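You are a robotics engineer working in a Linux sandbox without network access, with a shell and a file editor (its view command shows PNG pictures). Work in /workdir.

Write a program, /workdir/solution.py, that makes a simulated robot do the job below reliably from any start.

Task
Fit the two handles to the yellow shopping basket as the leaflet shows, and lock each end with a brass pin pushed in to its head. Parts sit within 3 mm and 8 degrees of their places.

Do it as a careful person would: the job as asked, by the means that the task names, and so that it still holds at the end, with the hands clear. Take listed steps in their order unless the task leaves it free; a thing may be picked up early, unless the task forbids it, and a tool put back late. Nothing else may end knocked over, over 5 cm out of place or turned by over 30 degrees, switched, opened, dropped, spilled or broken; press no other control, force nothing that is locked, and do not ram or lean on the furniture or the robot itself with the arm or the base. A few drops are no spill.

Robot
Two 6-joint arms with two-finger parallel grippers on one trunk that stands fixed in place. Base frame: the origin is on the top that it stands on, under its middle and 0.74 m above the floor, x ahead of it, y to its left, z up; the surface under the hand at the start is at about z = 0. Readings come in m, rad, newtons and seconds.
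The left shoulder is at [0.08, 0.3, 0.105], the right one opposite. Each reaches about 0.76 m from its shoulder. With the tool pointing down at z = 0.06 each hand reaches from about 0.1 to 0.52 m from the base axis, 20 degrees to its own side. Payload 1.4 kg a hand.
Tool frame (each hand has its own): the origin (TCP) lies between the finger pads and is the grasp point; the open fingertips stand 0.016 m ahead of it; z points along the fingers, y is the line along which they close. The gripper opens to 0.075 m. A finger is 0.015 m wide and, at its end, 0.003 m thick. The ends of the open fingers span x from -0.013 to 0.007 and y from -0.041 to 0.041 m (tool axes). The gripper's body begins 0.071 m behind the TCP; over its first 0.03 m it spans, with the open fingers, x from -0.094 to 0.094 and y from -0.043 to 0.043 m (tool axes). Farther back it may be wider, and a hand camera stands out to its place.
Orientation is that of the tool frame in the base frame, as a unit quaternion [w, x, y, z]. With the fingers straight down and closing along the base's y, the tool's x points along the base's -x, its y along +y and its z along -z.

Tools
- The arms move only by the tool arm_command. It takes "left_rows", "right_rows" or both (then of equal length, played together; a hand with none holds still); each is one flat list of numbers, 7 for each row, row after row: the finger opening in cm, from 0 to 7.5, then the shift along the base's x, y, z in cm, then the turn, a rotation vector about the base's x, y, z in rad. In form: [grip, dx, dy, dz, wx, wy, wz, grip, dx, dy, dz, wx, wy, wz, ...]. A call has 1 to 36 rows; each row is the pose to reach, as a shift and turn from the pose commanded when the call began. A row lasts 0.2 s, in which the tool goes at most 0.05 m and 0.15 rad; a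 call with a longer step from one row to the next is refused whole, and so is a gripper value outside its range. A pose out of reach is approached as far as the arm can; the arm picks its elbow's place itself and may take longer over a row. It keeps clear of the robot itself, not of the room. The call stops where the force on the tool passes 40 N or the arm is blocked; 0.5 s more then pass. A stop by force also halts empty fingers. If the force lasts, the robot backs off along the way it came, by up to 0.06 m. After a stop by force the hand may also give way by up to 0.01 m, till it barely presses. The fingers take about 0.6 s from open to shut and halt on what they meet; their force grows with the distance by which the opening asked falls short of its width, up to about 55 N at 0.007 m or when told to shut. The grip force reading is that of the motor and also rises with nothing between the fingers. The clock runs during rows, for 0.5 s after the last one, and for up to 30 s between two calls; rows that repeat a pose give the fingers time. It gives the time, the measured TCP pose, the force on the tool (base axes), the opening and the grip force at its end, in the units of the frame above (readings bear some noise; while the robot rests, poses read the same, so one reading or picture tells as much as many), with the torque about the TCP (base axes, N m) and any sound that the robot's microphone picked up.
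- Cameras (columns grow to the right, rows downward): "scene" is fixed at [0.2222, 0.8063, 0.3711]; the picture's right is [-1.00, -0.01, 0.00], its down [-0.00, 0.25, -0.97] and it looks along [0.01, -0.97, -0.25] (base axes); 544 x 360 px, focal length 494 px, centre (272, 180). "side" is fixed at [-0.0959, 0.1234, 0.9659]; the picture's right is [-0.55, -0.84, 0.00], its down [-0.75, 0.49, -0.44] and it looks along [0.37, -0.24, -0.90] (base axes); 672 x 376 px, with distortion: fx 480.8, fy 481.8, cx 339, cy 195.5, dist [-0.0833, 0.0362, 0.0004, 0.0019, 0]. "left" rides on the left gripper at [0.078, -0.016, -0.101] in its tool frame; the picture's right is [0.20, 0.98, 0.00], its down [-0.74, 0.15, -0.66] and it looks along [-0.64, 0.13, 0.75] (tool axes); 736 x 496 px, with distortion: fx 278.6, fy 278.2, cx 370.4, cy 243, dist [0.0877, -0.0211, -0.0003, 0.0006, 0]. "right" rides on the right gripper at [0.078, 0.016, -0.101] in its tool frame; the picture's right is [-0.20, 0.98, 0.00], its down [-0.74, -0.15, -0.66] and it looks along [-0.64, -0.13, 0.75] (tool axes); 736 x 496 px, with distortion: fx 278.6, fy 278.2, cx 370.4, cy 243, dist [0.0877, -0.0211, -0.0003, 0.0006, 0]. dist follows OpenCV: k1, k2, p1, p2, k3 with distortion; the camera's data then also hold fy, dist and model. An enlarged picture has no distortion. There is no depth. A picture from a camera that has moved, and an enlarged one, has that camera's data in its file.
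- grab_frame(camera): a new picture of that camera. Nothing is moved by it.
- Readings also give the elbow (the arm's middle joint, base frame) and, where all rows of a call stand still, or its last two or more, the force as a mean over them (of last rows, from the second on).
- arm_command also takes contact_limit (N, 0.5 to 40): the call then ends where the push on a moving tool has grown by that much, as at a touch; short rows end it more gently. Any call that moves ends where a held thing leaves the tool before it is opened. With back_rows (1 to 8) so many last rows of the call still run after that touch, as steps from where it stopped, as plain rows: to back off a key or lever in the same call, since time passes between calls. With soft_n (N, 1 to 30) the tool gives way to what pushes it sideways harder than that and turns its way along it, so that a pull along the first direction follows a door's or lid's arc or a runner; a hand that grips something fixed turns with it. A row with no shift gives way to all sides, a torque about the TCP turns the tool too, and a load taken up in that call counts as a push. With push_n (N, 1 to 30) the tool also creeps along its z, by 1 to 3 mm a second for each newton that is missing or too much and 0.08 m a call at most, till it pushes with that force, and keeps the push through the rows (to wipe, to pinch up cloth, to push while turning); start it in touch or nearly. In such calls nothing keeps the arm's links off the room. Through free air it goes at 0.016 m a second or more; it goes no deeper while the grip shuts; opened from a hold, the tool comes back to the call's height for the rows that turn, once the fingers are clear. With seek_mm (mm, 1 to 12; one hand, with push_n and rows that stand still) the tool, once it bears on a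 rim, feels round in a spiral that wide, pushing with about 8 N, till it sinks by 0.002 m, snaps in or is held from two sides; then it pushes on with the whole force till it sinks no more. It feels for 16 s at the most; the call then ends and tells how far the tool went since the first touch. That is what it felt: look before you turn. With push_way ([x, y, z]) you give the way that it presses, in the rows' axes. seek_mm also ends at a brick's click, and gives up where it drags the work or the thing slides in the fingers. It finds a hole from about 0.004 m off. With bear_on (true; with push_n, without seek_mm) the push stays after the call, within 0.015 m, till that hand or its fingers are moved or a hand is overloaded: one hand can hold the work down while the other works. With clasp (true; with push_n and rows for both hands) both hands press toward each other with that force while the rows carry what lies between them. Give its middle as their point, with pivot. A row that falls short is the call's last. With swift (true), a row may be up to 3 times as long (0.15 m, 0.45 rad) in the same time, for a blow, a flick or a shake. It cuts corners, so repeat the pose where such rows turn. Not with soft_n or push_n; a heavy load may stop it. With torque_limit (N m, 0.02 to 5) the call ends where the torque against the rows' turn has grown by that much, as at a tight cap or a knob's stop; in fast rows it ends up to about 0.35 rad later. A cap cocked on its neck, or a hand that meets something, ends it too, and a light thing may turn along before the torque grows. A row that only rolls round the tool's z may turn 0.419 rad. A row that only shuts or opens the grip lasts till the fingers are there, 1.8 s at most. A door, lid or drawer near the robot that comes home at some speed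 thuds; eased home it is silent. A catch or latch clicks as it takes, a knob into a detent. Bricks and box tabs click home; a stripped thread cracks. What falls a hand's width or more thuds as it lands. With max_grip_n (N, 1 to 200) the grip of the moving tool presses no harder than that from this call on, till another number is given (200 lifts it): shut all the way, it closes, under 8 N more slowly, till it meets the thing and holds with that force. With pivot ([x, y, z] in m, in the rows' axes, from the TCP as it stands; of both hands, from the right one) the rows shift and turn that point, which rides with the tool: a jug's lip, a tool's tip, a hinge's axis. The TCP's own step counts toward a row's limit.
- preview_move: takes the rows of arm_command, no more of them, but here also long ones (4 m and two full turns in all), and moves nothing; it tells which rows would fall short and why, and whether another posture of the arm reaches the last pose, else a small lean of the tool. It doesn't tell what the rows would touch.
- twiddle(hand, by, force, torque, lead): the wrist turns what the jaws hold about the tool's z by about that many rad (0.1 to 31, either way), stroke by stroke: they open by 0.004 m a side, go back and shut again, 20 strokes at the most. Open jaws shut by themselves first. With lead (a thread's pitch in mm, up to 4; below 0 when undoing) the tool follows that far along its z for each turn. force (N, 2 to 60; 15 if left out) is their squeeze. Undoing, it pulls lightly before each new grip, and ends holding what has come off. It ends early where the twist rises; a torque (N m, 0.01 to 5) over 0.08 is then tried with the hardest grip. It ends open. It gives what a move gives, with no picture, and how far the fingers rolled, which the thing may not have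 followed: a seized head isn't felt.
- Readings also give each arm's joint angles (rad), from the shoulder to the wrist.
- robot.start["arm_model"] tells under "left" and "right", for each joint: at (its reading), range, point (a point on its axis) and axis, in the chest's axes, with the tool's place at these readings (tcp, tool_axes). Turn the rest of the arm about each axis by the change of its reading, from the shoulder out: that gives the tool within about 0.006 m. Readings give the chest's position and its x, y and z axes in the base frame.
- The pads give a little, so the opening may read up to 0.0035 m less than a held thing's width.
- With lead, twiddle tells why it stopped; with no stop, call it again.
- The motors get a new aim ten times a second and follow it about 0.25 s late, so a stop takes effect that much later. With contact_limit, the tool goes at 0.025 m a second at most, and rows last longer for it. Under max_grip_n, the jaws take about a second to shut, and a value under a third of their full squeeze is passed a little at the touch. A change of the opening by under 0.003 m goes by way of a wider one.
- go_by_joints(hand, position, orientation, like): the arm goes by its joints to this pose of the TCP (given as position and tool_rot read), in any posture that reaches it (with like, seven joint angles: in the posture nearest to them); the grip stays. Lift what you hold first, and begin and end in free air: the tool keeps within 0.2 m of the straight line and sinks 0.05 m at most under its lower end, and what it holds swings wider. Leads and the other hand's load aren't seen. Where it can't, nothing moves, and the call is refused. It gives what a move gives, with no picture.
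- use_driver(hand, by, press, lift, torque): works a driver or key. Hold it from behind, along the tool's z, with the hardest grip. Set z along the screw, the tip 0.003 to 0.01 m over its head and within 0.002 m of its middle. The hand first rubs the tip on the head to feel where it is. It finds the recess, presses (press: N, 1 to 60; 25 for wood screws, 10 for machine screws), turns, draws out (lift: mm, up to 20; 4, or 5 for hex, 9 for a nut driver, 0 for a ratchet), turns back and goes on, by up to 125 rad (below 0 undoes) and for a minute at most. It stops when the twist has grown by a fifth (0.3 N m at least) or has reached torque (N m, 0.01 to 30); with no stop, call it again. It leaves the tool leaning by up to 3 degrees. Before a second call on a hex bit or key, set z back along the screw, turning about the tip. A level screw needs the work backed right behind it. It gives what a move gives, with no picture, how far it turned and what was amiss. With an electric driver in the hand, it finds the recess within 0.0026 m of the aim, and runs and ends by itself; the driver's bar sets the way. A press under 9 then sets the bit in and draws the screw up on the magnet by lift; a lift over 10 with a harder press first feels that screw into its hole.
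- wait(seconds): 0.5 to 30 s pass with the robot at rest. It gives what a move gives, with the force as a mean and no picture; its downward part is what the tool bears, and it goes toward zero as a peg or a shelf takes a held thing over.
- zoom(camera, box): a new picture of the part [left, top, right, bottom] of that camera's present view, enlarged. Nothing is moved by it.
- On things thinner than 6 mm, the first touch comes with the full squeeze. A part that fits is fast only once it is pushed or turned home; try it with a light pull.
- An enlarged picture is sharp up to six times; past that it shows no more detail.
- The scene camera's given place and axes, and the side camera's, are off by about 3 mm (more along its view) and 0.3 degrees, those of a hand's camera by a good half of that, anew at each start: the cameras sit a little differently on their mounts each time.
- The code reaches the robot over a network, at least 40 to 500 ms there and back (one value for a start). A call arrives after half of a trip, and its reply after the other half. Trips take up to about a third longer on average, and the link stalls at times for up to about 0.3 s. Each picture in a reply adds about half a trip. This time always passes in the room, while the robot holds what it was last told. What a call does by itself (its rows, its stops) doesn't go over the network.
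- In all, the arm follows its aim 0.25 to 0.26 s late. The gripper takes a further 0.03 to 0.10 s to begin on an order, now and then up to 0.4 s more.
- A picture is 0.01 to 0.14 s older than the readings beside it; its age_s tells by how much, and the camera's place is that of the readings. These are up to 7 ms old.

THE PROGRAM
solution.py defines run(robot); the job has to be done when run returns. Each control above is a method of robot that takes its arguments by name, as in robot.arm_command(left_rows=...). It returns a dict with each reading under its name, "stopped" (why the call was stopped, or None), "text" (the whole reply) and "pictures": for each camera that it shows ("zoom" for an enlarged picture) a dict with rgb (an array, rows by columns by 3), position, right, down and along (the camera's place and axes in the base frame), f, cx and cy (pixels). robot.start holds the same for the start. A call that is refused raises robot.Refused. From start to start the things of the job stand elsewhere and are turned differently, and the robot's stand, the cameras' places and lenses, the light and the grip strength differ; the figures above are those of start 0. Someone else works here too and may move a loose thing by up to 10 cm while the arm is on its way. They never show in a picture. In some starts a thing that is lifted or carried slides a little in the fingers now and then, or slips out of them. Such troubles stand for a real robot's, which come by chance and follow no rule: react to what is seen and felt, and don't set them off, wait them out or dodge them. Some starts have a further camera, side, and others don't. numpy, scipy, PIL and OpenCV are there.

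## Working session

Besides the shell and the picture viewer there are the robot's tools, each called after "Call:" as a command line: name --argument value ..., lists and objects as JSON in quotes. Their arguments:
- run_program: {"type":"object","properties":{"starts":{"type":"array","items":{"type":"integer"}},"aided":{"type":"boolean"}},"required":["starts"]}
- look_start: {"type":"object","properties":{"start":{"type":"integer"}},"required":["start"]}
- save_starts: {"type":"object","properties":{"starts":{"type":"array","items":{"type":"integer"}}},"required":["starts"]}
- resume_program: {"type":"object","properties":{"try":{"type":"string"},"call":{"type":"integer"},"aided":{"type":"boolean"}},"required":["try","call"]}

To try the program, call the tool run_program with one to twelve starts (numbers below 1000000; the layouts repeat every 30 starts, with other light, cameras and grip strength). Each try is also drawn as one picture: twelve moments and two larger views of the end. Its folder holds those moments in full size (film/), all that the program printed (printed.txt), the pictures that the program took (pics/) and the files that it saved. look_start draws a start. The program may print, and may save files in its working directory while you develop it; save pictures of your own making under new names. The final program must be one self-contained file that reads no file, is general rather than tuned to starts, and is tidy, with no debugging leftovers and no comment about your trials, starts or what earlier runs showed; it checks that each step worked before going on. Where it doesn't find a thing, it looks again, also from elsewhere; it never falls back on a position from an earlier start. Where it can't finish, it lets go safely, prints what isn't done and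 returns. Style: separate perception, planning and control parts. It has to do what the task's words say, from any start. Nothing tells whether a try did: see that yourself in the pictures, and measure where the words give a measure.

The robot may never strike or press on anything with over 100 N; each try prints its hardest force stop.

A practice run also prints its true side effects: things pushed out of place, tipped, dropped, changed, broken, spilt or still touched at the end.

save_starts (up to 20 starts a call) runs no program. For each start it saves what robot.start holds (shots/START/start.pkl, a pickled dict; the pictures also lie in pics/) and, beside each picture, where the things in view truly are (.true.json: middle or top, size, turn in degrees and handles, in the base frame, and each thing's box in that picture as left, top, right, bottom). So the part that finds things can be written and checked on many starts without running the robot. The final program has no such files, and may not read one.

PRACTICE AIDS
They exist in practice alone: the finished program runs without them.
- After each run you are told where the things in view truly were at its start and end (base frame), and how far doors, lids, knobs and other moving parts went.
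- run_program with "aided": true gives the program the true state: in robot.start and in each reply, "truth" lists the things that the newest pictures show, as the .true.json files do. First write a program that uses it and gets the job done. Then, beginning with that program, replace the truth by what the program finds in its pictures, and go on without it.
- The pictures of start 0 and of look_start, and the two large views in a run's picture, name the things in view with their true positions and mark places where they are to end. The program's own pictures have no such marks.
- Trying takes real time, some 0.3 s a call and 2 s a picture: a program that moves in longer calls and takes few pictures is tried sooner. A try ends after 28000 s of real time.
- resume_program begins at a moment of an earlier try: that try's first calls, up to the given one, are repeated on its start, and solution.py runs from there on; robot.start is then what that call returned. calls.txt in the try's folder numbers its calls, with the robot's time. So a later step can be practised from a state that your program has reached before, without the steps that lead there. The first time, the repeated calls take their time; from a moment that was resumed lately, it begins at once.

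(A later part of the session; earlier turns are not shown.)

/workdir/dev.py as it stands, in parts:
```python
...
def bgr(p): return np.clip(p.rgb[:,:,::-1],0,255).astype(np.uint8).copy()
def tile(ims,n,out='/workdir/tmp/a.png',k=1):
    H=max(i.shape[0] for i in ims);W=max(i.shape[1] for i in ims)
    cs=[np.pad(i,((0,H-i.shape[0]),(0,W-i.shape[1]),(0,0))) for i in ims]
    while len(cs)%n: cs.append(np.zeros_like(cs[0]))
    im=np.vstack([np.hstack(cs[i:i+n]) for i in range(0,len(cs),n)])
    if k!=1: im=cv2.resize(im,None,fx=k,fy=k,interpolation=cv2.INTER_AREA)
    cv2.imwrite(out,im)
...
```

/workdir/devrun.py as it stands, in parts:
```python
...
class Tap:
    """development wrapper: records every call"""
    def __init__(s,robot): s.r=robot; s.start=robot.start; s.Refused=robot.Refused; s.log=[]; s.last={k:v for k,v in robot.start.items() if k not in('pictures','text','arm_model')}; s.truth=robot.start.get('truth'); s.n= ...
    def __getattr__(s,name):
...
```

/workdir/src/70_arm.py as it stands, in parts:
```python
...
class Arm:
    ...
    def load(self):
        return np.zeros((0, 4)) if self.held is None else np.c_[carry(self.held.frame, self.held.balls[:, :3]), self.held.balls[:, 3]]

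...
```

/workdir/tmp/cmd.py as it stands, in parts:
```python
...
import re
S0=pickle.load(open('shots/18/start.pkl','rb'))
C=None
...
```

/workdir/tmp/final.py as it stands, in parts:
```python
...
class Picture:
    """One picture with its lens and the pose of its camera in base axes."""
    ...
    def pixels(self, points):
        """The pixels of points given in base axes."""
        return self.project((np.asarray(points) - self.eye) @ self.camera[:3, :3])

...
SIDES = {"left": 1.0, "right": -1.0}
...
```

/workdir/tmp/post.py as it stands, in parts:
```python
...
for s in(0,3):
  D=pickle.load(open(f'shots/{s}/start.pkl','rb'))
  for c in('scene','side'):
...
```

```bash
cd /workdir && cat dev.py | head -80; cat src/50_kinematics.py src/58_scene.py; ls shots | tr '\n' ' '
```

```text
import glob,json,pickle,os,sys
for f in sorted(glob.glob('/workdir/src/*.py')): exec(compile(open(f).read(),f,'exec'))
np.set_printoptions(precision=4,suppress=True,linewidth=160)
def loadpic(run,n):
    f=glob.glob(f'{run}/pics/{n:03d}_*.json')[0]; P=json.load(open(f))
    P['rgb']=cv2.imread(f[:-5]+'.png')[:,:,::-1].copy(); return Picture(P)
def bgr(p): return np.clip(p.rgb[:,:,::-1],0,255).astype(np.uint8).copy()
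def tile(ims,n,out='/workdir/tmp/a.png',k=1):
    H=max(i.shape[0] for i in ims);W=max(i.shape[1] for i in ims)
    cs=[np.pad(i,((0,H-i.shape[0]),(0,W-i.shape[1]),(0,0))) for i in ims]
    while len(cs)%n: cs.append(np.zeros_like(cs[0]))
    im=np.vstack([np.hstack(cs[i:i+n]) for i in range(0,len(cs),n)])
    if k!=1: im=cv2.resize(im,None,fx=k,fy=k,interpolation=cv2.INTER_AREA)
    cv2.imwrite(out,im)
def dots(im,uv,col,k=1,r=1):
    for u,v in np.reshape(uv,(-1,2)):
        if abs(u)<5000 and abs(v)<5000: cv2.circle(im,(int(((u+.5)*k-.5)*16),int(((v+.5)*k-.5)*16)),int(r*16),col,-1,cv2.LINE_AA,4)
def toolpose(d,h):
    q=d[h+'_tool_rot']; return pose(d[h+'_position'],Rotation.from_quat([*q[1:],q[0]]).as_matrix())
def draw(P,k=1):
    im=bgr(P); im[P.free==0]=im[P.free==0]//2+np.array([60,0,0],np.uint8)
    return cv2.resize(im,None,fx=k,fy=k,interpolation=cv2.INTER_CUBIC) if k!=1 else im
def draw_basket(P,T,k=1,im=None):
    im=draw(P,k) if im is None else im
    m=WEAVE_MODEL.match(P,T,1.5*MM); dots(im,P.pixels(carry(T,m.points)),(0,0,255),k,1)
    for lo,hi in socket_boxes(): dots(im,P.pixels(carry(T,np.array(list(itertools.product(*zip(lo,hi)))))),(255,0,255),k,1.2)
    return im
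def draw_outline(model,P,T,k=1,im=None,reach=MM):
    im=draw(P,k) if im is None else im
    pts,_,_=model.outline(carry(inverse(T),P.eye)); dots(im,P.pixels(carry(T,pts)),(255,0,0),k,1.3)
    m=match_outline(model,P,T,reach); dots(im,m.pixels,(0,0,255),k,1.1)
    return im
def mmdeg(T): return (six(T)*[1e3,1e3,1e3,57.3,57.3,57.3]).round(2)
def loadrun(run):
    """log entries of a run, with 'file' set on those that took a picture"""
    run=glob.glob(f'/workdir/runs/{run:03d}_*')[0] if isinstance(run,int) else run
    L=pickle.load(open(run+'/dump.pkl','rb'))
    F=[f for f in sorted(glob.glob(run+'/pics/*.json'),key=lambda f:int(os.path.basename(f).split('_')[0])) if not os.path.basename(f).startswith('000') and 'true' not in f]
    E=[e for e in L if e['name'] in('grab_frame','zoom')]
    F=F[len(F)-len(E):]
    for e,f in zip(E,F): e['file']=f
    return L
def entrypic(e):
    f=e['file']; P=json.load(open(f)); P['rgb']=cv2.imread(f[:-5]+'.png')[:,:,::-1].copy(); h=e['kw']['camera']
    first=sorted(glob.glob(os.path.dirname(f)+f'/*_{h}.png'))[0]
    P=Picture(P,white_balance(cv2.imread(first)[:,:,::-1])); P.h=h
    if h in SIDES:
        P.tool=toolpose(e['read'],h); P.mount=inverse(P.tool)@P.camera; P.gap=e['read'][h+'_finger_gap']
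        if e.get('extra'): P.tool,P.mount=e['extra'][h]; P.camera=P.tool@P.mount
        P.cover([carry(P.tool,p) for p in gripper_pieces(P.gap)],0.02)
    return P
def survey(run):
    """plain pictures of a survey run, with the cameras of the final calibration"""
    L=loadrun(run); D=pickle.load(open(run+'/sweep.pkl','rb')); cal=Calibration(); cal.state=D['cal'].copy()
    for side in(1,-1): cal.state[cal._of(side)][cal.PASSING]=0
    out=[];zooms=[]
    for e in L:
        if e['name'] not in('grab_frame','zoom'): continue
        P=entrypic(e); h=e['kw']['camera']; side=SIDES[h]; raw=Picture(dict(json.load(open(e['file'])),rgb=P.rgb))
        rd=toolpose(e['read'],h); ang=joints_for(side,rd); P.camera=cal.true_tool(side,ang)@inverse(rd)@raw.camera@cal.seat(side)
        o=[k for k in SIDES if k!=h][0]; oj=joints_for(-side,cal.true_tool(-side,joints_for(-side,toolpose(e['read'],o))))
        P.cover([b.corners() for b in arm_boxes(-side,oj,OPEN)+arm_boxes(side,joints_for(side,cal.true_tool(side,ang)),OPEN)[:2]],.02)
        P.note=e['note']; (out if e['name']=='grab_frame' else zooms).append(P)
    truth=[]
    for e in L:
        for x in e['truth'] or []:
            if not any(y['name']==x['name'] and length(np.array(y['centre'])-x['centre'])<.004 for y in truth): truth.append(x)
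    return out,zooms,D['basket'],truth

def trace(*a): pass
def truths(*a): pass
class Halt(Exception): pass
def station_at(run,n):
    """a Station as it was just after call n; its robot raises Halt"""
    L=loadrun(run); e=L[n-1]; x=(L[n] if n<len(L) else e)['extra']
    class R:
        Refused=ValueError
        def __getattr__(s,name):
            def call(**kw): raise Halt(name)
            return call

# =============================================================================
# Planning: the arms' geometry
# =============================================================================

SIDES = {"left": 1.0, "right": -1.0}
OPEN = 0.075
# Joints: azimuth, shoulder, elbow, wrist pitch, wrist lean, roll.
JOINT_LOW = np.array([-2.0, -1.536, 0.56, -1.536, -1.536, -2.059])
JOINT_HIGH = np.array([2.0, 2.059, 3.054, 1.536, 1.536, 2.059])
UPPER_ARM, FOREARM, WRIST_DROP = 0.264, np.array([0.245, 0, 0.06]), 0.074
WRIST_TO_TCP = np.array([0.044, 0, 0.1662])
FINGERS_DOWN = np.diag([-1.0, 1.0, -1.0])
JOINT_OFFSETS = np.array([(0, 0, 0), (0.02, 0, 0.105), (0, 0, UPPER_ARM), FOREARM, (0, 0, -WRIST_DROP), (0, 0, 0)])
JOINT_AXES = (2, 1, 1, 1, 0, 2)
JOINT_ZEROS = np.array([0, 0, np.pi / 2, np.pi / 2, 0, 0])


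def arm_base(side):
    return np.array([0.06, 0.3 * side, 0.0])


def rest_joints(side):
    return np.array([0.15 * side, -0.5, 1.55, 1.3, 0, 0])


def link_frames(side, joints):
    """Frames of the six links and of the tool, for joint angles of any array shape."""
    angles = np.asarray(joints) - JOINT_ZEROS
    frame = np.broadcast_to(pose(arm_base(side)), (*angles.shape[:-1], 4, 4))
    frames = []
    for index, axis in enumerate(JOINT_AXES):
        step = np.tile(pose(JOINT_OFFSETS[index]), (*angles.shape[:-1], 1, 1))
        a, b = (axis + 1) % 3, (axis + 2) % 3
        step[..., a, a] = step[..., b, b] = np.cos(angles[..., index])
        step[..., b, a] = np.sin(angles[..., index])
        step[..., a, b] = -step[..., b, a]
        frame = frame @ step
        frames.append(frame)
    return [*frames, frame @ pose(FINGERS_DOWN @ WRIST_TO_TCP, FINGERS_DOWN)]


def tool_frame(side, joints):
    return link_frames(side, joints)[-1]


def joints_for(side, tools):
    """Joint angles, elbow up, for tool poses of any array shape; not a number where out of reach."""
    wrist = tools[..., :3, 3] - tools[..., :3, :3] @ WRIST_TO_TCP - arm_base(side)
    azimuth = np.arctan2(wrist[..., 1], wrist[..., 0])
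    rows = tools[..., :3, :3] @ FINGERS_DOWN
    cos, sin = np.cos(azimuth)[..., None], np.sin(azimuth)[..., None]
    ahead, aside = cos * rows[..., 0, :] + sin * rows[..., 1, :], cos * rows[..., 1, :] - sin * rows[..., 0, :]
    lean = -np.arcsin(np.clip(aside[..., 2], -1, 1))
    pitch, roll = np.arctan2(ahead[..., 2], rows[..., 2, 2]), np.arctan2(aside[..., 0], aside[..., 1])
    out = length(wrist[..., :2]) - JOINT_OFFSETS[1, 0] + WRIST_DROP * np.sin(pitch)
    up = wrist[..., 2] - JOINT_OFFSETS[1, 2] + WRIST_DROP * np.cos(pitch)
    span = np.hypot(out, up)
    spread = (UPPER_ARM ** 2 + span ** 2 - FOREARM @ FOREARM) / (2 * UPPER_ARM * span)
    shoulder = np.arctan2(out, up) - np.arccos(np.where(np.abs(spread) < 0.99, spread, np.nan))
    rise = np.arctan2(up - UPPER_ARM * np.cos(shoulder), out - UPPER_ARM * np.sin(shoulder))
    elbow = np.arctan2(FOREARM[2], FOREARM[0]) - rise - shoulder + np.pi / 2
    return np.stack([azimuth, shoulder, elbow, pitch + np.pi - shoulder - elbow, lean, roll], -1)


def joint_room(joints):
    """The smallest distance of any joint from its end; below zero where out of reach."""
    return np.nan_to_num(np.minimum(joints - JOINT_LOW, JOINT_HIGH - joints).min(-1), nan=-1.0)


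def hull_points(pieces, spacing):
    """Points along all lines between the corners of each convex piece, thinned to about the spacing."""
    blend = np.linspace(0, 1, 21)[:, None, None, None]
    cloud = np.concatenate([(blend * piece[:, None] + (1 - blend) * piece).reshape(-1, 3) for piece in pieces])
    kept, gaps = [], np.full(len(cloud), np.inf)
    for point in np.concatenate(pieces):
        if len(kept) == 0 or length(np.array(kept) - point).min() > 2 * MM:
            kept.append(point)
            gaps = np.minimum(gaps, length(cloud - point))
    while gaps.max() > spacing:
        kept.append(cloud[gaps.argmax()])
        gaps = np.minimum(gaps, length(cloud - kept[-1]))
    return np.array(kept)


def beads(start, end, count, radius):
    return np.c_[np.linspace(start, end, count), np.full(count, radius)]


FINGER_POINTS = np.r_[hull_points(FINGER_PIECES[:1], 6 * MM), hull_points([*FINGER_PIECES[1:], CARRIAGE], 14 * MM)]
PALM_POINTS = hull_points([PALM], 18 * MM)
# Balls (x, y, z, radius) that fill each link, by the link's index.
LINK_BALLS = {1: beads((0, 0, 0.03), (0, 0, UPPER_ARM), 6, 0.042),
              2: beads((0.04, 0, 0.06), FOREARM, 6, 0.037),
              3: np.r_[beads((0.035, 0, -0.025), (0.055, 0, -0.074), 2, 0.035), beads((0.07, 0, -0.074), 0, 1, 0.033)]}


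def hand_balls(side, gap):
    """Balls that make up the hand, in tool axes: fingers first."""
    finger = FINGER_POINTS + gap / 2 * EY
    points = np.r_[finger, finger * (1, -1, 1), PALM_POINTS]
    camera = (0.086, -0.0176 * side, -0.11)
    return np.r_[np.c_[points, np.zeros(len(points))],
                 beads((-0.044, 0, -0.11), (-0.044, 0, -0.185), 4, 0.032), beads((-0.08, 0, -0.105), 0, 1, 0.022),
                 beads((-0.005, 0, -0.11), camera, 9, 0.007), beads(camera, 0, 1, 0.019)]


def guard_balls(side, gap):
    """The coarser hand that the robot reckons with when it keeps clear of its own body."""
    finger = np.r_[beads((0, -0.003, 0.007), (0, 0.02, -0.062), 8, 0.015),
                   beads((-0.083, 0.016, -0.066), (-0.02, -0.002, -0.019), 7, 0.02)] + (0, gap / 2, 0, 0)
    return np.r_[finger, finger * (1, -1, 1, 1), beads((-0.058, 0, -0.083), (-0.02, 0, -0.081), 3, 0.047),
                 beads((-0.044, 0, -0.11), (-0.044, 0, -0.185), 4, 0.036),
                 beads((0.071, -0.013 * side, -0.116), (0.087, -0.019 * side, -0.11), 3, 0.02)]


def placed(frames, balls):
    """Balls given in the frames (N, 4, 4), in base axes: (N, M, 4)."""
    centres = balls[:, :3] @ frames[:, :3, :3].transpose(0, 2, 1) + frames[:, None, :3, 3]
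    return np.concatenate([centres, np.broadcast_to(balls[:, 3:], (*centres.shape[:2], 1))], -1)



# =============================================================================
# Planning: the scene
# =============================================================================

def seat(basket, side):
    """Where a handle stands in the sockets on one side of the basket."""
    return basket @ pose((0, side * SLOT_Y, SEATED_Z))


def hole(basket, side, end):
    """The frame of a pin that is home in a socket."""
    return basket @ upright(end * SOCKET_X, side * (SOCKET_FACE + HEAD_HALF), -side * np.pi / 2, HOLE_Z)


def standing_out(home, pin):
    return (home - pin)[:3, 3] @ home[:3, 0]


LEG_ENDS = np.array([-SOCKET_X * EX, SOCKET_X * EX])
SOCKETS = list(itertools.product((-1, 1), (-1, 1)))
# Before the first look: the most room that the things on the table may take.
UNSEEN = [box_between(np.eye(4), (0.07, -0.5, 0), (0.6, 0.5, 0.125)), wall_box(-0.47),
          box_between(pose((0.39, 0, 0), turn(LEAFLET_LEAN * EY)), (0, -0.8, 0), (0.2, 0.8, LEAFLET_SLOPE))]


def besides(things, one):
    return [thing for thing in things if thing is not one]


@dataclass
class Scene:
    """Where things are. Handles and pins are the loose ones; fitted and pinned name the sides and sockets that hold one."""
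    basket: np.ndarray = None
    handles: list = field(default_factory=list)
    pins: list = field(default_factory=list)
    holders: list = field(default_factory=list)
    others: list = field(default_factory=lambda: copy.deepcopy(UNSEEN))
    fitted: list = field(default_factory=list)
    pinned: list = field(default_factory=list)
    pictures: list = field(default_factory=list)

    def drift(self, motion):
        """Follows a change in what is known of the arms, which shifts all that they have seen."""
        for frame in (*self.handles, *self.pins, *self.holders, *(box.frame for box in self.others),
                      *(picture.camera for picture in self.pictures)):
            frame[:] = motion @ frame

    def without(self, thing):
        return replace(self, basket=None if thing is self.basket else self.basket,
                       handles=besides(self.handles, thing), pins=besides(self.pins, thing))

    def on_basket(self):
        boxes = [box for side in self.fitted for box in handle_boxes(seat(self.basket, side))]
        return boxes + [box for socket in self.pinned for box in pin_boxes(hole(self.basket, *socket))]

    def on_basket_except(self, points):
        """What is on the basket, but for the one handle or pin that those points belong to."""
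        groups = [handle_boxes(seat(self.basket, side)) for side in self.fitted]
        groups += [pin_boxes(hole(self.basket, *socket)) for socket in self.pinned]
        return [box for group in groups for box in group if np.min([part.distance(points) for part in group], 0).mean() > 4 * MM]

    def basket_parts(self):
        return [] if self.basket is None else basket_boxes(self.basket) + self.on_basket()

    def obstacles(self):
        boxes = [*self.others, *map(holder_box, self.holders), *self.basket_parts()]
        boxes += [box for handle in self.handles for box in handle_boxes(handle)]
        return boxes + [box for pin in self.pins for box in pin_boxes(pin)]

    def hides(self, eyes, pin):
        """For each eye, whether the basket or a holder hides a part of the pin."""
        boxes = [basket_hull(self.basket), *map(holder_box, self.holders)]
        points = carry(pin, PIN_BALLS[:1 if hangs(pin) else None, :3])
        return np.any([box.hides(eyes[..., None, :], points) for box in boxes], (0, -1))

    def distance(self, points):
        """How far the points are from the nearest thing."""
        return np.min([box.distance(points) for box in [*self.obstacles(), *ROBOT_BOXES, basket_hull(self.basket)]], 0)


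def take_stock(scene):
    """Fills in the holders, the handles and everything else from the scene's pictures."""
    scene.holders = find_holders(scene.pictures)
    scene.pins = [pin for pin in scene.pins
                  if not hangs(pin) or any(holder_box(holder).distance(pin[:3, 3]) < 0.016 for holder in scene.holders)]
    handles = [find_handle(scene.pictures, holder) for holder in scene.holders]
    scene.handles = [handle for handle in handles if handle is not None]
    standing = [*map(holder_box, scene.holders), *(box for handle in scene.handles for box in handle_boxes(handle))]
    ground = Ground(scene.pictures, standing)
    leaflet, wall = ground.leaflet(), wall_box(ground.right_end())
    known = [basket_hull(scene.basket), *standing, wall, *(box for pin in scene.pins for box in pin_boxes(pin)),
             *(rounded(box, 0.018) for box in ROBOT_BOXES),
             box_between(leaflet, (0, -LEAFLET_HALF - 0.02, 0), (0.3, LEAFLET_HALF + 0.02, 0.02))]
    scene.others = [wall, *leaflet_boxes(leaflet), *ground.clutter(known)]
    scene.pictures = []
0 1 10 11 12 13 14 15 16 17 18 19 2 20 21 22 23 24 25 26 27 28 29 3 4 5 6 7 8 9 
```

View /workdir/tmp/ends.png

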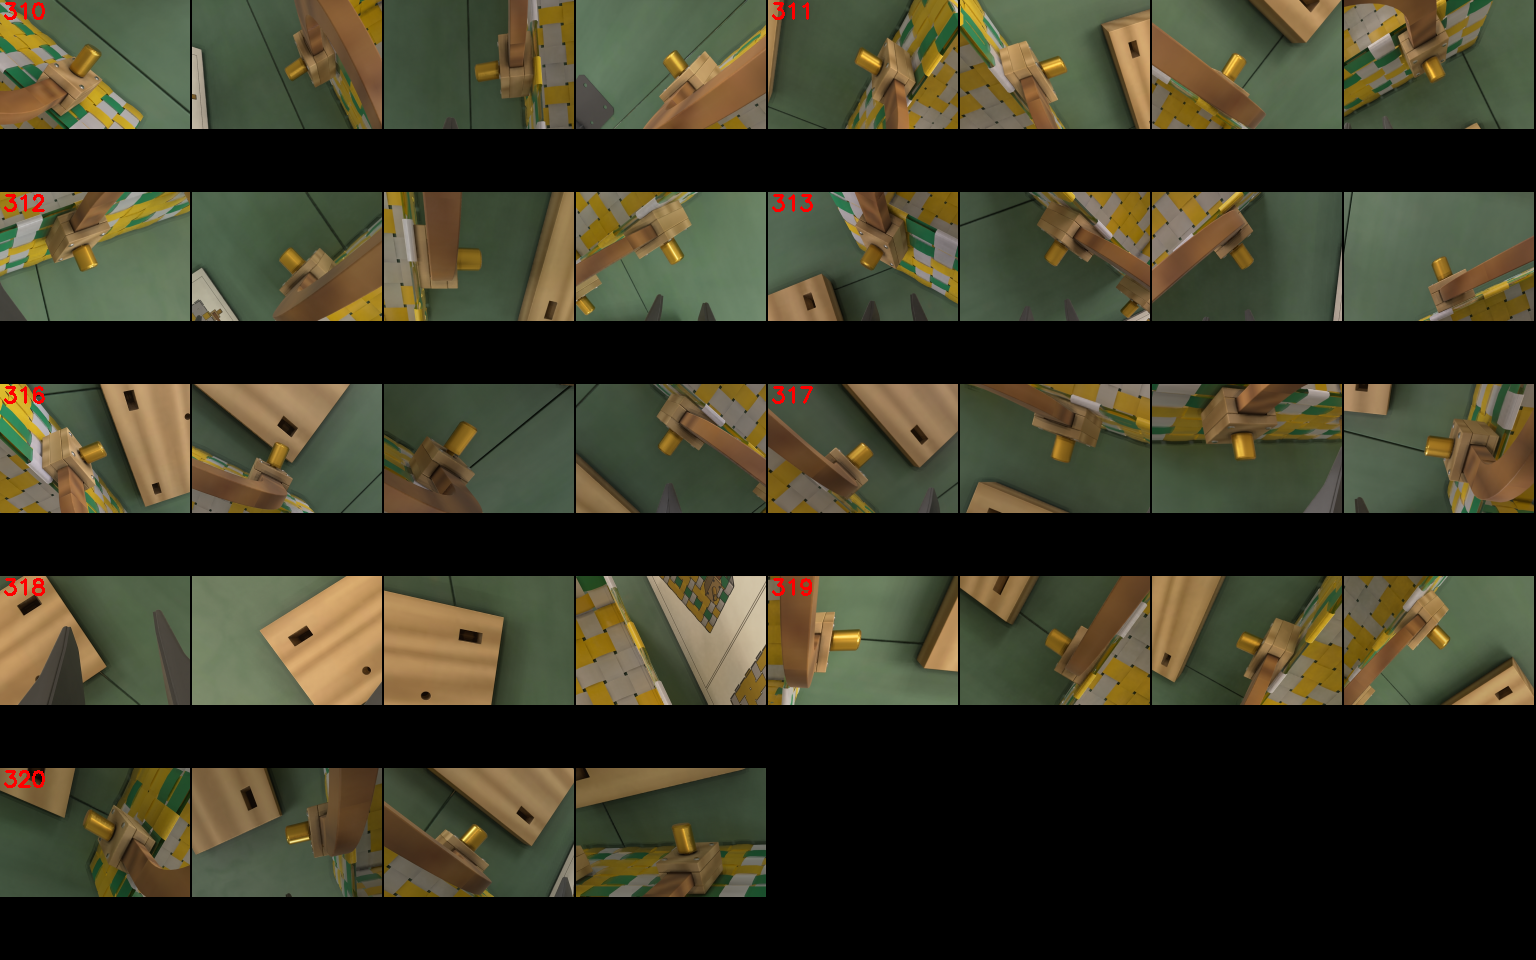

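```bash
cd /workdir && sed -n 80,110p dev.py; grep -n "ROBOT_BOXES" -B1 -A5 src/20_models.py src/52_paths.py | head -60; cat > tmp/rear.py <<'E'
from dev import *
S=pickle.load(open('shots/18/start.pkl','rb'))
for h in SIDES: print(h,[j['range'] for j in S['arm_model'][h]['joints']] if 'joints' in S['arm_model'][h] else S['arm_model'][h].keys())
ims=[]
for s in range(0,30):
    S=pickle.load(open(f'shots/{s}/start.pkl','rb'))
    if 'side' not in S['pictures']: continue
    P=Picture(S['pictures']['side'])
    xs,ys=np.meshgrid(np.arange(0.15,-0.2,-.002),np.arange(.5,-.5,-.002),indexing='ij')
    pts=np.stack([xs,ys,0*xs],-1); uv=P.pixels(pts).astype(np.float32)
    im=cv2.remap(bgr(P),uv[...,0],uv[...,1],cv2.INTER_LINEAR)
    for x in (0,-.05,-.1): im[int((.15-x)/.002),::4]=(0,0,255)
    cv2.putText(im,str(s),(3,18),0,.6,(0,0,255),2); ims.append(im)
tile(ims[:12],3)
E
PYTHONPATH=. python tmp/rear.py
```

```text
            return call
    r=R(); pics={}
    for h in SIDES:
        f=sorted(glob.glob(f'{run}/pics/*_{h}.png'))[0]; pics[h]=dict(json.load(open(f[:-4]+'.json')),rgb=cv2.imread(f)[:,:,::-1].copy())
    first={}
    for h in SIDES:
        g=next(a for a in L if a['name']=='grab_frame' and a['kw']['camera']==h); first.update({k:v for k,v in g['read'].items() if k.startswith(h)})
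        pics[h]=dict(json.load(open(g['file'])),rgb=pics[h]['rgb'])
    r.__dict__['start']=dict(first,pictures=pics); S=Station(r)
    k=x if 'scene' in x else dict(pickle.load(open(run+'/scenes.pkl','rb'))[-1]); d=dict(k['scene']); d['others']=[Box(*b) for b in d['others']]
    S.scene=Scene(**d); S.scene.basket=x['basket']
    for a in S.arms.values():
        a.read(e['read']); a.opening=a.gap
        if a.name in x['held']: a.held=Held(x['held'][a.name],x.get('balls',{}).get(a.name,PIN_BALLS),a.tool,0.04*EZ)
    S.calibration.state=k['cal'] if 'cal' in k else k['state']
    return S
src/52_paths.py-104-         capsule((0, 0, 0.1), (-0.173, 0, 0.55), 0.023)]
src/52_paths.py:105:ROBOT_BOXES = POSTS + [rounded(box_between(pose(arm_base(side)), (-0.021, -0.092, 0), (0.021, 0.092, 0.047)), 0.017) for side in (-1, 1)]
src/52_paths.py-106-# The same as the robot guards them; then its shoulder and upper arm, by their links' indices.
src/52_paths.py-107-GUARDED_BODY = [*(capsule(arm_base(side) + (0.002, -0.073, 0.042), arm_base(side) + (0.002, 0.073, 0.042), 0.034) for side in (-1, 1)),
src/52_paths.py-108-                capsule((0.009, 0, 0.035), (-0.008, 0, 0.066), 0.039), capsule((0.015, 0, 0.055), (-0.161, 0, 0.553), 0.013)]
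src/52_paths.py-109-GUARDED_LINKS = {0: capsule((0.01, 0, 0.107), (0.021, 0, 0.103), 0.043), 1: capsule((0, 0, 0.032), (-0.055, 0, 0.258), 0.04)}
src/52_paths.py-110-
--
src/52_paths.py-189-        room = clearance(placed(frames[-1], hand), GUARDED_BODY + self.other_arm, room)
src/52_paths.py:190:        room = clearance(np.concatenate([placed(frames[index], LINK_BALLS[index]) for index in (2, 3)], 1), ROBOT_BOXES, room)
src/52_paths.py-191-        for index, link in GUARDED_LINKS.items():
src/52_paths.py-192-            room = clearance(placed(inverse(frames[index]) @ frames[-1], hand), [link], room)
src/52_paths.py-193-        return room
src/52_paths.py-194-
src/52_paths.py-195-    def load_room(self, balls):
src/52_paths.py:196:        return clearance(balls, self.obstacles + self.other_arm + ROBOT_BOXES, np.full(len(balls), PLENTY)).min()
src/52_paths.py-197-
src/52_paths.py-198-    def least_room(self, ways, room=None):
src/52_paths.py-199-        """For each way, a row of tool poses with guided fingertips, the least room on it; no more than the room given."""
src/52_paths.py-200-        joints = self.joints(ways)
src/52_paths.py-201-        room = np.minimum(PLENTY if room is None else room, 0.14 * joint_room(joints - self.offsets).min(1) + 2 * MM)Traceback (most recent call last):
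  File "/workdir/tmp/rear.py", line 1, in <module>
    from dev import *
  File "/workdir/dev.py", line 2, in <module>
    for f in sorted(glob.glob('/workdir/src/*.py')): exec(compile(open(f).read(),f,'exec'))
                                                     ~~~~^^^^^^^^^^^^^^^^^^^^^^^^^^^^^^^^^^
  File "/workdir/src/10_base.py", line 8, in <module>
    import cv2
ModuleNotFoundError: No module named 'cv2'
```

View /workdir/tmp/a.png

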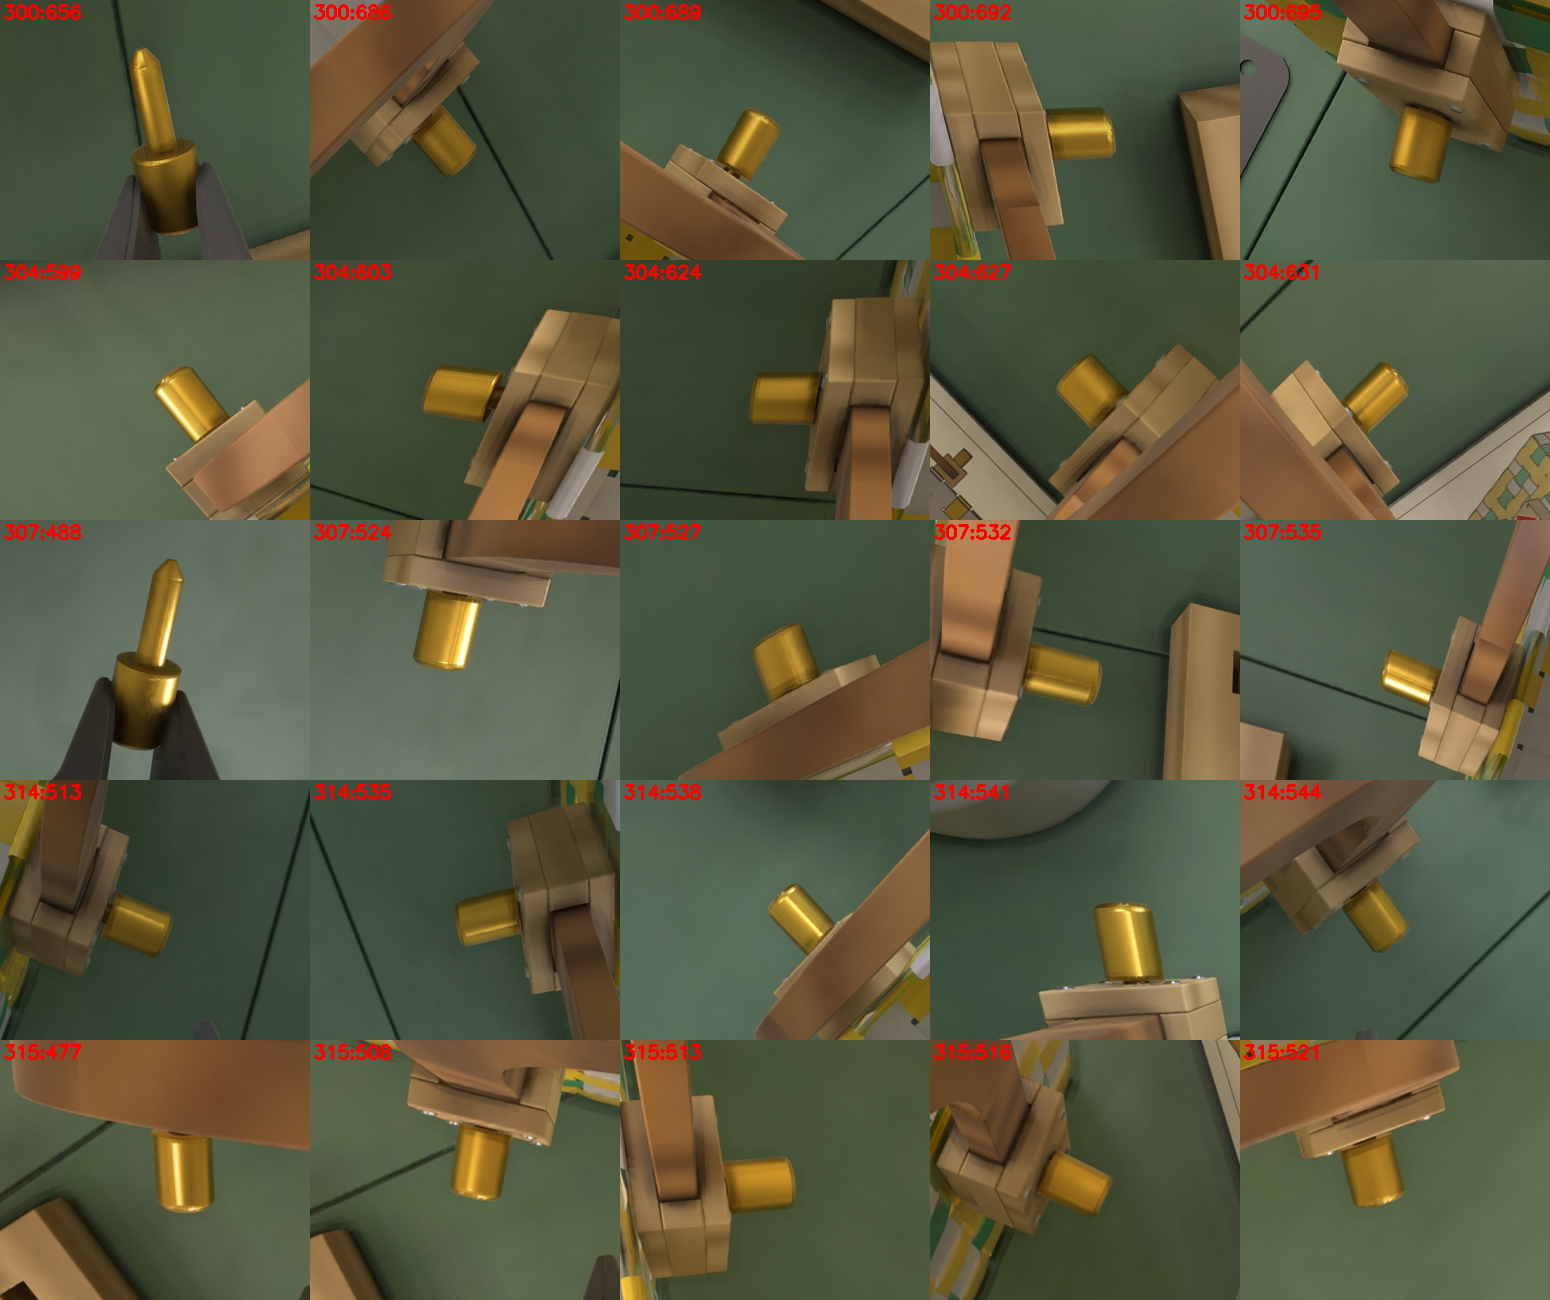

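```bash
cd /workdir && sed -i '1i import sys; sys.path.insert(0,"/workdir")' tmp/rear.py && python tmp/rear.py; sed -n 95,215p src/52_paths.py
```

```text
left dict_keys(['at', 'range', 'point', 'axis', 'slides', 'tcp', 'tool_axes'])
right dict_keys(['at', 'range', 'point', 'axis', 'slides', 'tcp', 'tool_axes'])


def pin_boxes(frame):
    return [box_between(frame, (-HEAD_HALF, -HEAD_RADIUS, -HEAD_RADIUS), (PIN_TIP, HEAD_RADIUS, HEAD_RADIUS))]


# The arms' columns and the post between them; then the same with the arms' feet.
POSTS = [*(capsule(arm_base(side), arm_base(side) + 0.105 * EZ, 0.038) for side in (-1, 1)),
         rounded(box_between(np.eye(4), (-0.014, -0.014, -0.02), (0.014, 0.014, 0.025)), 0.034), capsule((0, 0, 0), (0, 0, 0.082), 0.037),
         capsule((0, 0, 0.1), (-0.173, 0, 0.55), 0.023)]
ROBOT_BOXES = POSTS + [rounded(box_between(pose(arm_base(side)), (-0.021, -0.092, 0), (0.021, 0.092, 0.047)), 0.017) for side in (-1, 1)]
# The same as the robot guards them; then its shoulder and upper arm, by their links' indices.
GUARDED_BODY = [*(capsule(arm_base(side) + (0.002, -0.073, 0.042), arm_base(side) + (0.002, 0.073, 0.042), 0.034) for side in (-1, 1)),
                capsule((0.009, 0, 0.035), (-0.008, 0, 0.066), 0.039), capsule((0.015, 0, 0.055), (-0.161, 0, 0.553), 0.013)]
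GUARDED_LINKS = {0: capsule((0.01, 0, 0.107), (0.021, 0, 0.103), 0.043), 1: capsule((0, 0, 0.032), (-0.055, 0, 0.258), 0.04)}


def arm_boxes(side, joints, gap):
    """A resting arm as an obstacle for the other one."""
    frames = link_frames(side, joints)
    shoulder, elbow, wrist, hand = (frames[index][:3, 3] for index in (1, 2, 3, 4))
    wide = max(0.045, gap / 2 + 0.027)
    tool = frames[-1]
    return [capsule(shoulder, elbow, 0.044), box_along(carry(frames[2], (0, 0, 0.05)), wrist, 0.038),
            box_between(frames[3], (-0.035, -0.036, -0.105), (0.1, 0.036, 0.035)),
            box_along(hand, carry(tool, (-0.044, 0, -0.08)), 0.032),
            box_between(tool, (-0.095, -wide, -0.12), (0.008, wide, -0.03)),
            box_between(tool, (-0.052, -gap / 2 - 0.017, -0.03), (0.006, gap / 2 + 0.017, 0.016)),
            box_along(carry(tool, (0, 0, -0.11)), carry(tool, (0.105, -0.02 * side, -0.11)), 0.018)]


def clearance(balls, obstacles, room):
    """Lowers each entry of room to the distance of that set of balls (N, M, 4) from the obstacles."""
    if not balls.size:
        return room
    centres, radii = balls[..., :3], balls[..., 3]
    low, high = (centres - radii[..., None]).min(1), (centres + radii[..., None]).max(1)
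    for obstacle in obstacles:
        middle, span = obstacle.bounds()
        rows = np.flatnonzero((np.maximum(low - middle, middle - high) - span).max(1) < room)
        if len(rows):
            near = (np.abs(centres[rows] - middle) - span).max(-1) - radii[rows] < room[rows, None]
            index, columns = np.nonzero(near)
            rows = rows[index]
            np.minimum.at(room, rows, obstacle.distance(centres[rows, columns]) - radii[rows, columns])
    return room


@dataclass
class Space:
    """What one arm has to keep clear of, with its opening, the balls of what it carries and where that may not go."""
    side: float
    obstacles: list
    other_arm: list
    gap: float
    load: np.ndarray = field(default_factory=lambda: np.zeros((0, 4)))
    offsets: np.ndarray = field(default_factory=lambda: np.zeros(6))
    barred: list = field(default_factory=list)

    def joints(self, tools):
        return joints_for(self.side, tools)

    def room(self, joints, enough=0.03, near_tips=0.0):
        """The distance to the nearest obstacle for each set of joint angles, up to enough.

        Fingertips and what they hold are guided by sight, so near_tips is credited to them.
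        """
        shape = np.shape(joints)[:-1]
        joints = np.reshape(joints, (-1, 6))
        result = np.full(len(joints), -1.0)
        valid = np.flatnonzero(joint_room(joints - self.offsets) > 0)
        for chunk in np.array_split(valid, len(valid) // 300 + 1) if len(valid) else ():
            result[chunk] = self._room(joints[chunk], enough, near_tips)
        return result.reshape(shape)

    def _room(self, joints, enough, near_tips):
        """The wrist also keeps ahead of the arm's upright axis, past which the arm would swing round."""
        frames = link_frames(self.side, joints)
        hand = hand_balls(self.side, self.gap)
        guided = np.r_[np.clip(1.3 - length(hand[:, [0, 2]]) / 0.06, 0, 1), np.ones(len(self.load))]
        balls = placed(frames[-1], np.r_[hand, self.load])
        room = np.minimum(enough, (balls[..., 2] - balls[..., 3] + 0.03 * guided * (near_tips > 0)).min(1))
        room = np.minimum(room, np.sum((frames[4] - frames[0])[:, :3, 3] * frames[0][:, :3, 0], -1) - 0.02)
        balls[..., 3] -= near_tips * guided
        upper, fore, wrist = (placed(frames[index], balls) for index, balls in LINK_BALLS.items())
        links = np.concatenate([upper[:, 2:], fore, wrist], 1)
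        room = clearance(balls, self.obstacles + self.other_arm + POSTS, room)
        room = clearance(links, self.obstacles + self.other_arm, np.minimum(room, (links[..., 2] - links[..., 3]).min(1)))
        room = clearance(balls[:, len(hand):], self.barred, room)
        return self._body_room(joints - self.offsets, room)

    def _body_room(self, readings, room):
        """The robot guards its own body by the joints' readings."""
        frames, hand = link_frames(self.side, readings), guard_balls(self.side, self.gap)
        room = clearance(placed(frames[-1], hand), GUARDED_BODY + self.other_arm, room)
        room = clearance(np.concatenate([placed(frames[index], LINK_BALLS[index]) for index in (2, 3)], 1), ROBOT_BOXES, room)
        for index, link in GUARDED_LINKS.items():
            room = clearance(placed(inverse(frames[index]) @ frames[-1], hand), [link], room)
        return room

    def load_room(self, balls):
        return clearance(balls, self.obstacles + self.other_arm + ROBOT_BOXES, np.full(len(balls), PLENTY)).min()

    def least_room(self, ways, room=None):
        """For each way, a row of tool poses with guided fingertips, the least room on it; no more than the room given."""
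        joints = self.joints(ways)
        room = np.minimum(PLENTY if room is None else room, 0.14 * joint_room(joints - self.offsets).min(1) + 2 * MM)
        for column in joints.swapaxes(0, 1):
            open_ways = room > 0
            room[open_ways] = np.minimum(room[open_ways], self.room(column[open_ways], PLENTY, GUIDED))
        return room

    def path(self, start, goal, margin, rng):
        """Corners of a free way through joint space, or None. Near a cramped end the margin shrinks."""
        ends = np.array([start, goal])
        end_rooms = self.room(ends, margin) - 1.5 * MM

        def free(joints):
            away = np.abs((joints[:, None] - ends) * JOINT_LEVERS).sum(-1)
            return (self.room(joints, margin) >= np.minimum(margin, (end_rooms + 0.05 * away).min(1))).all()
```

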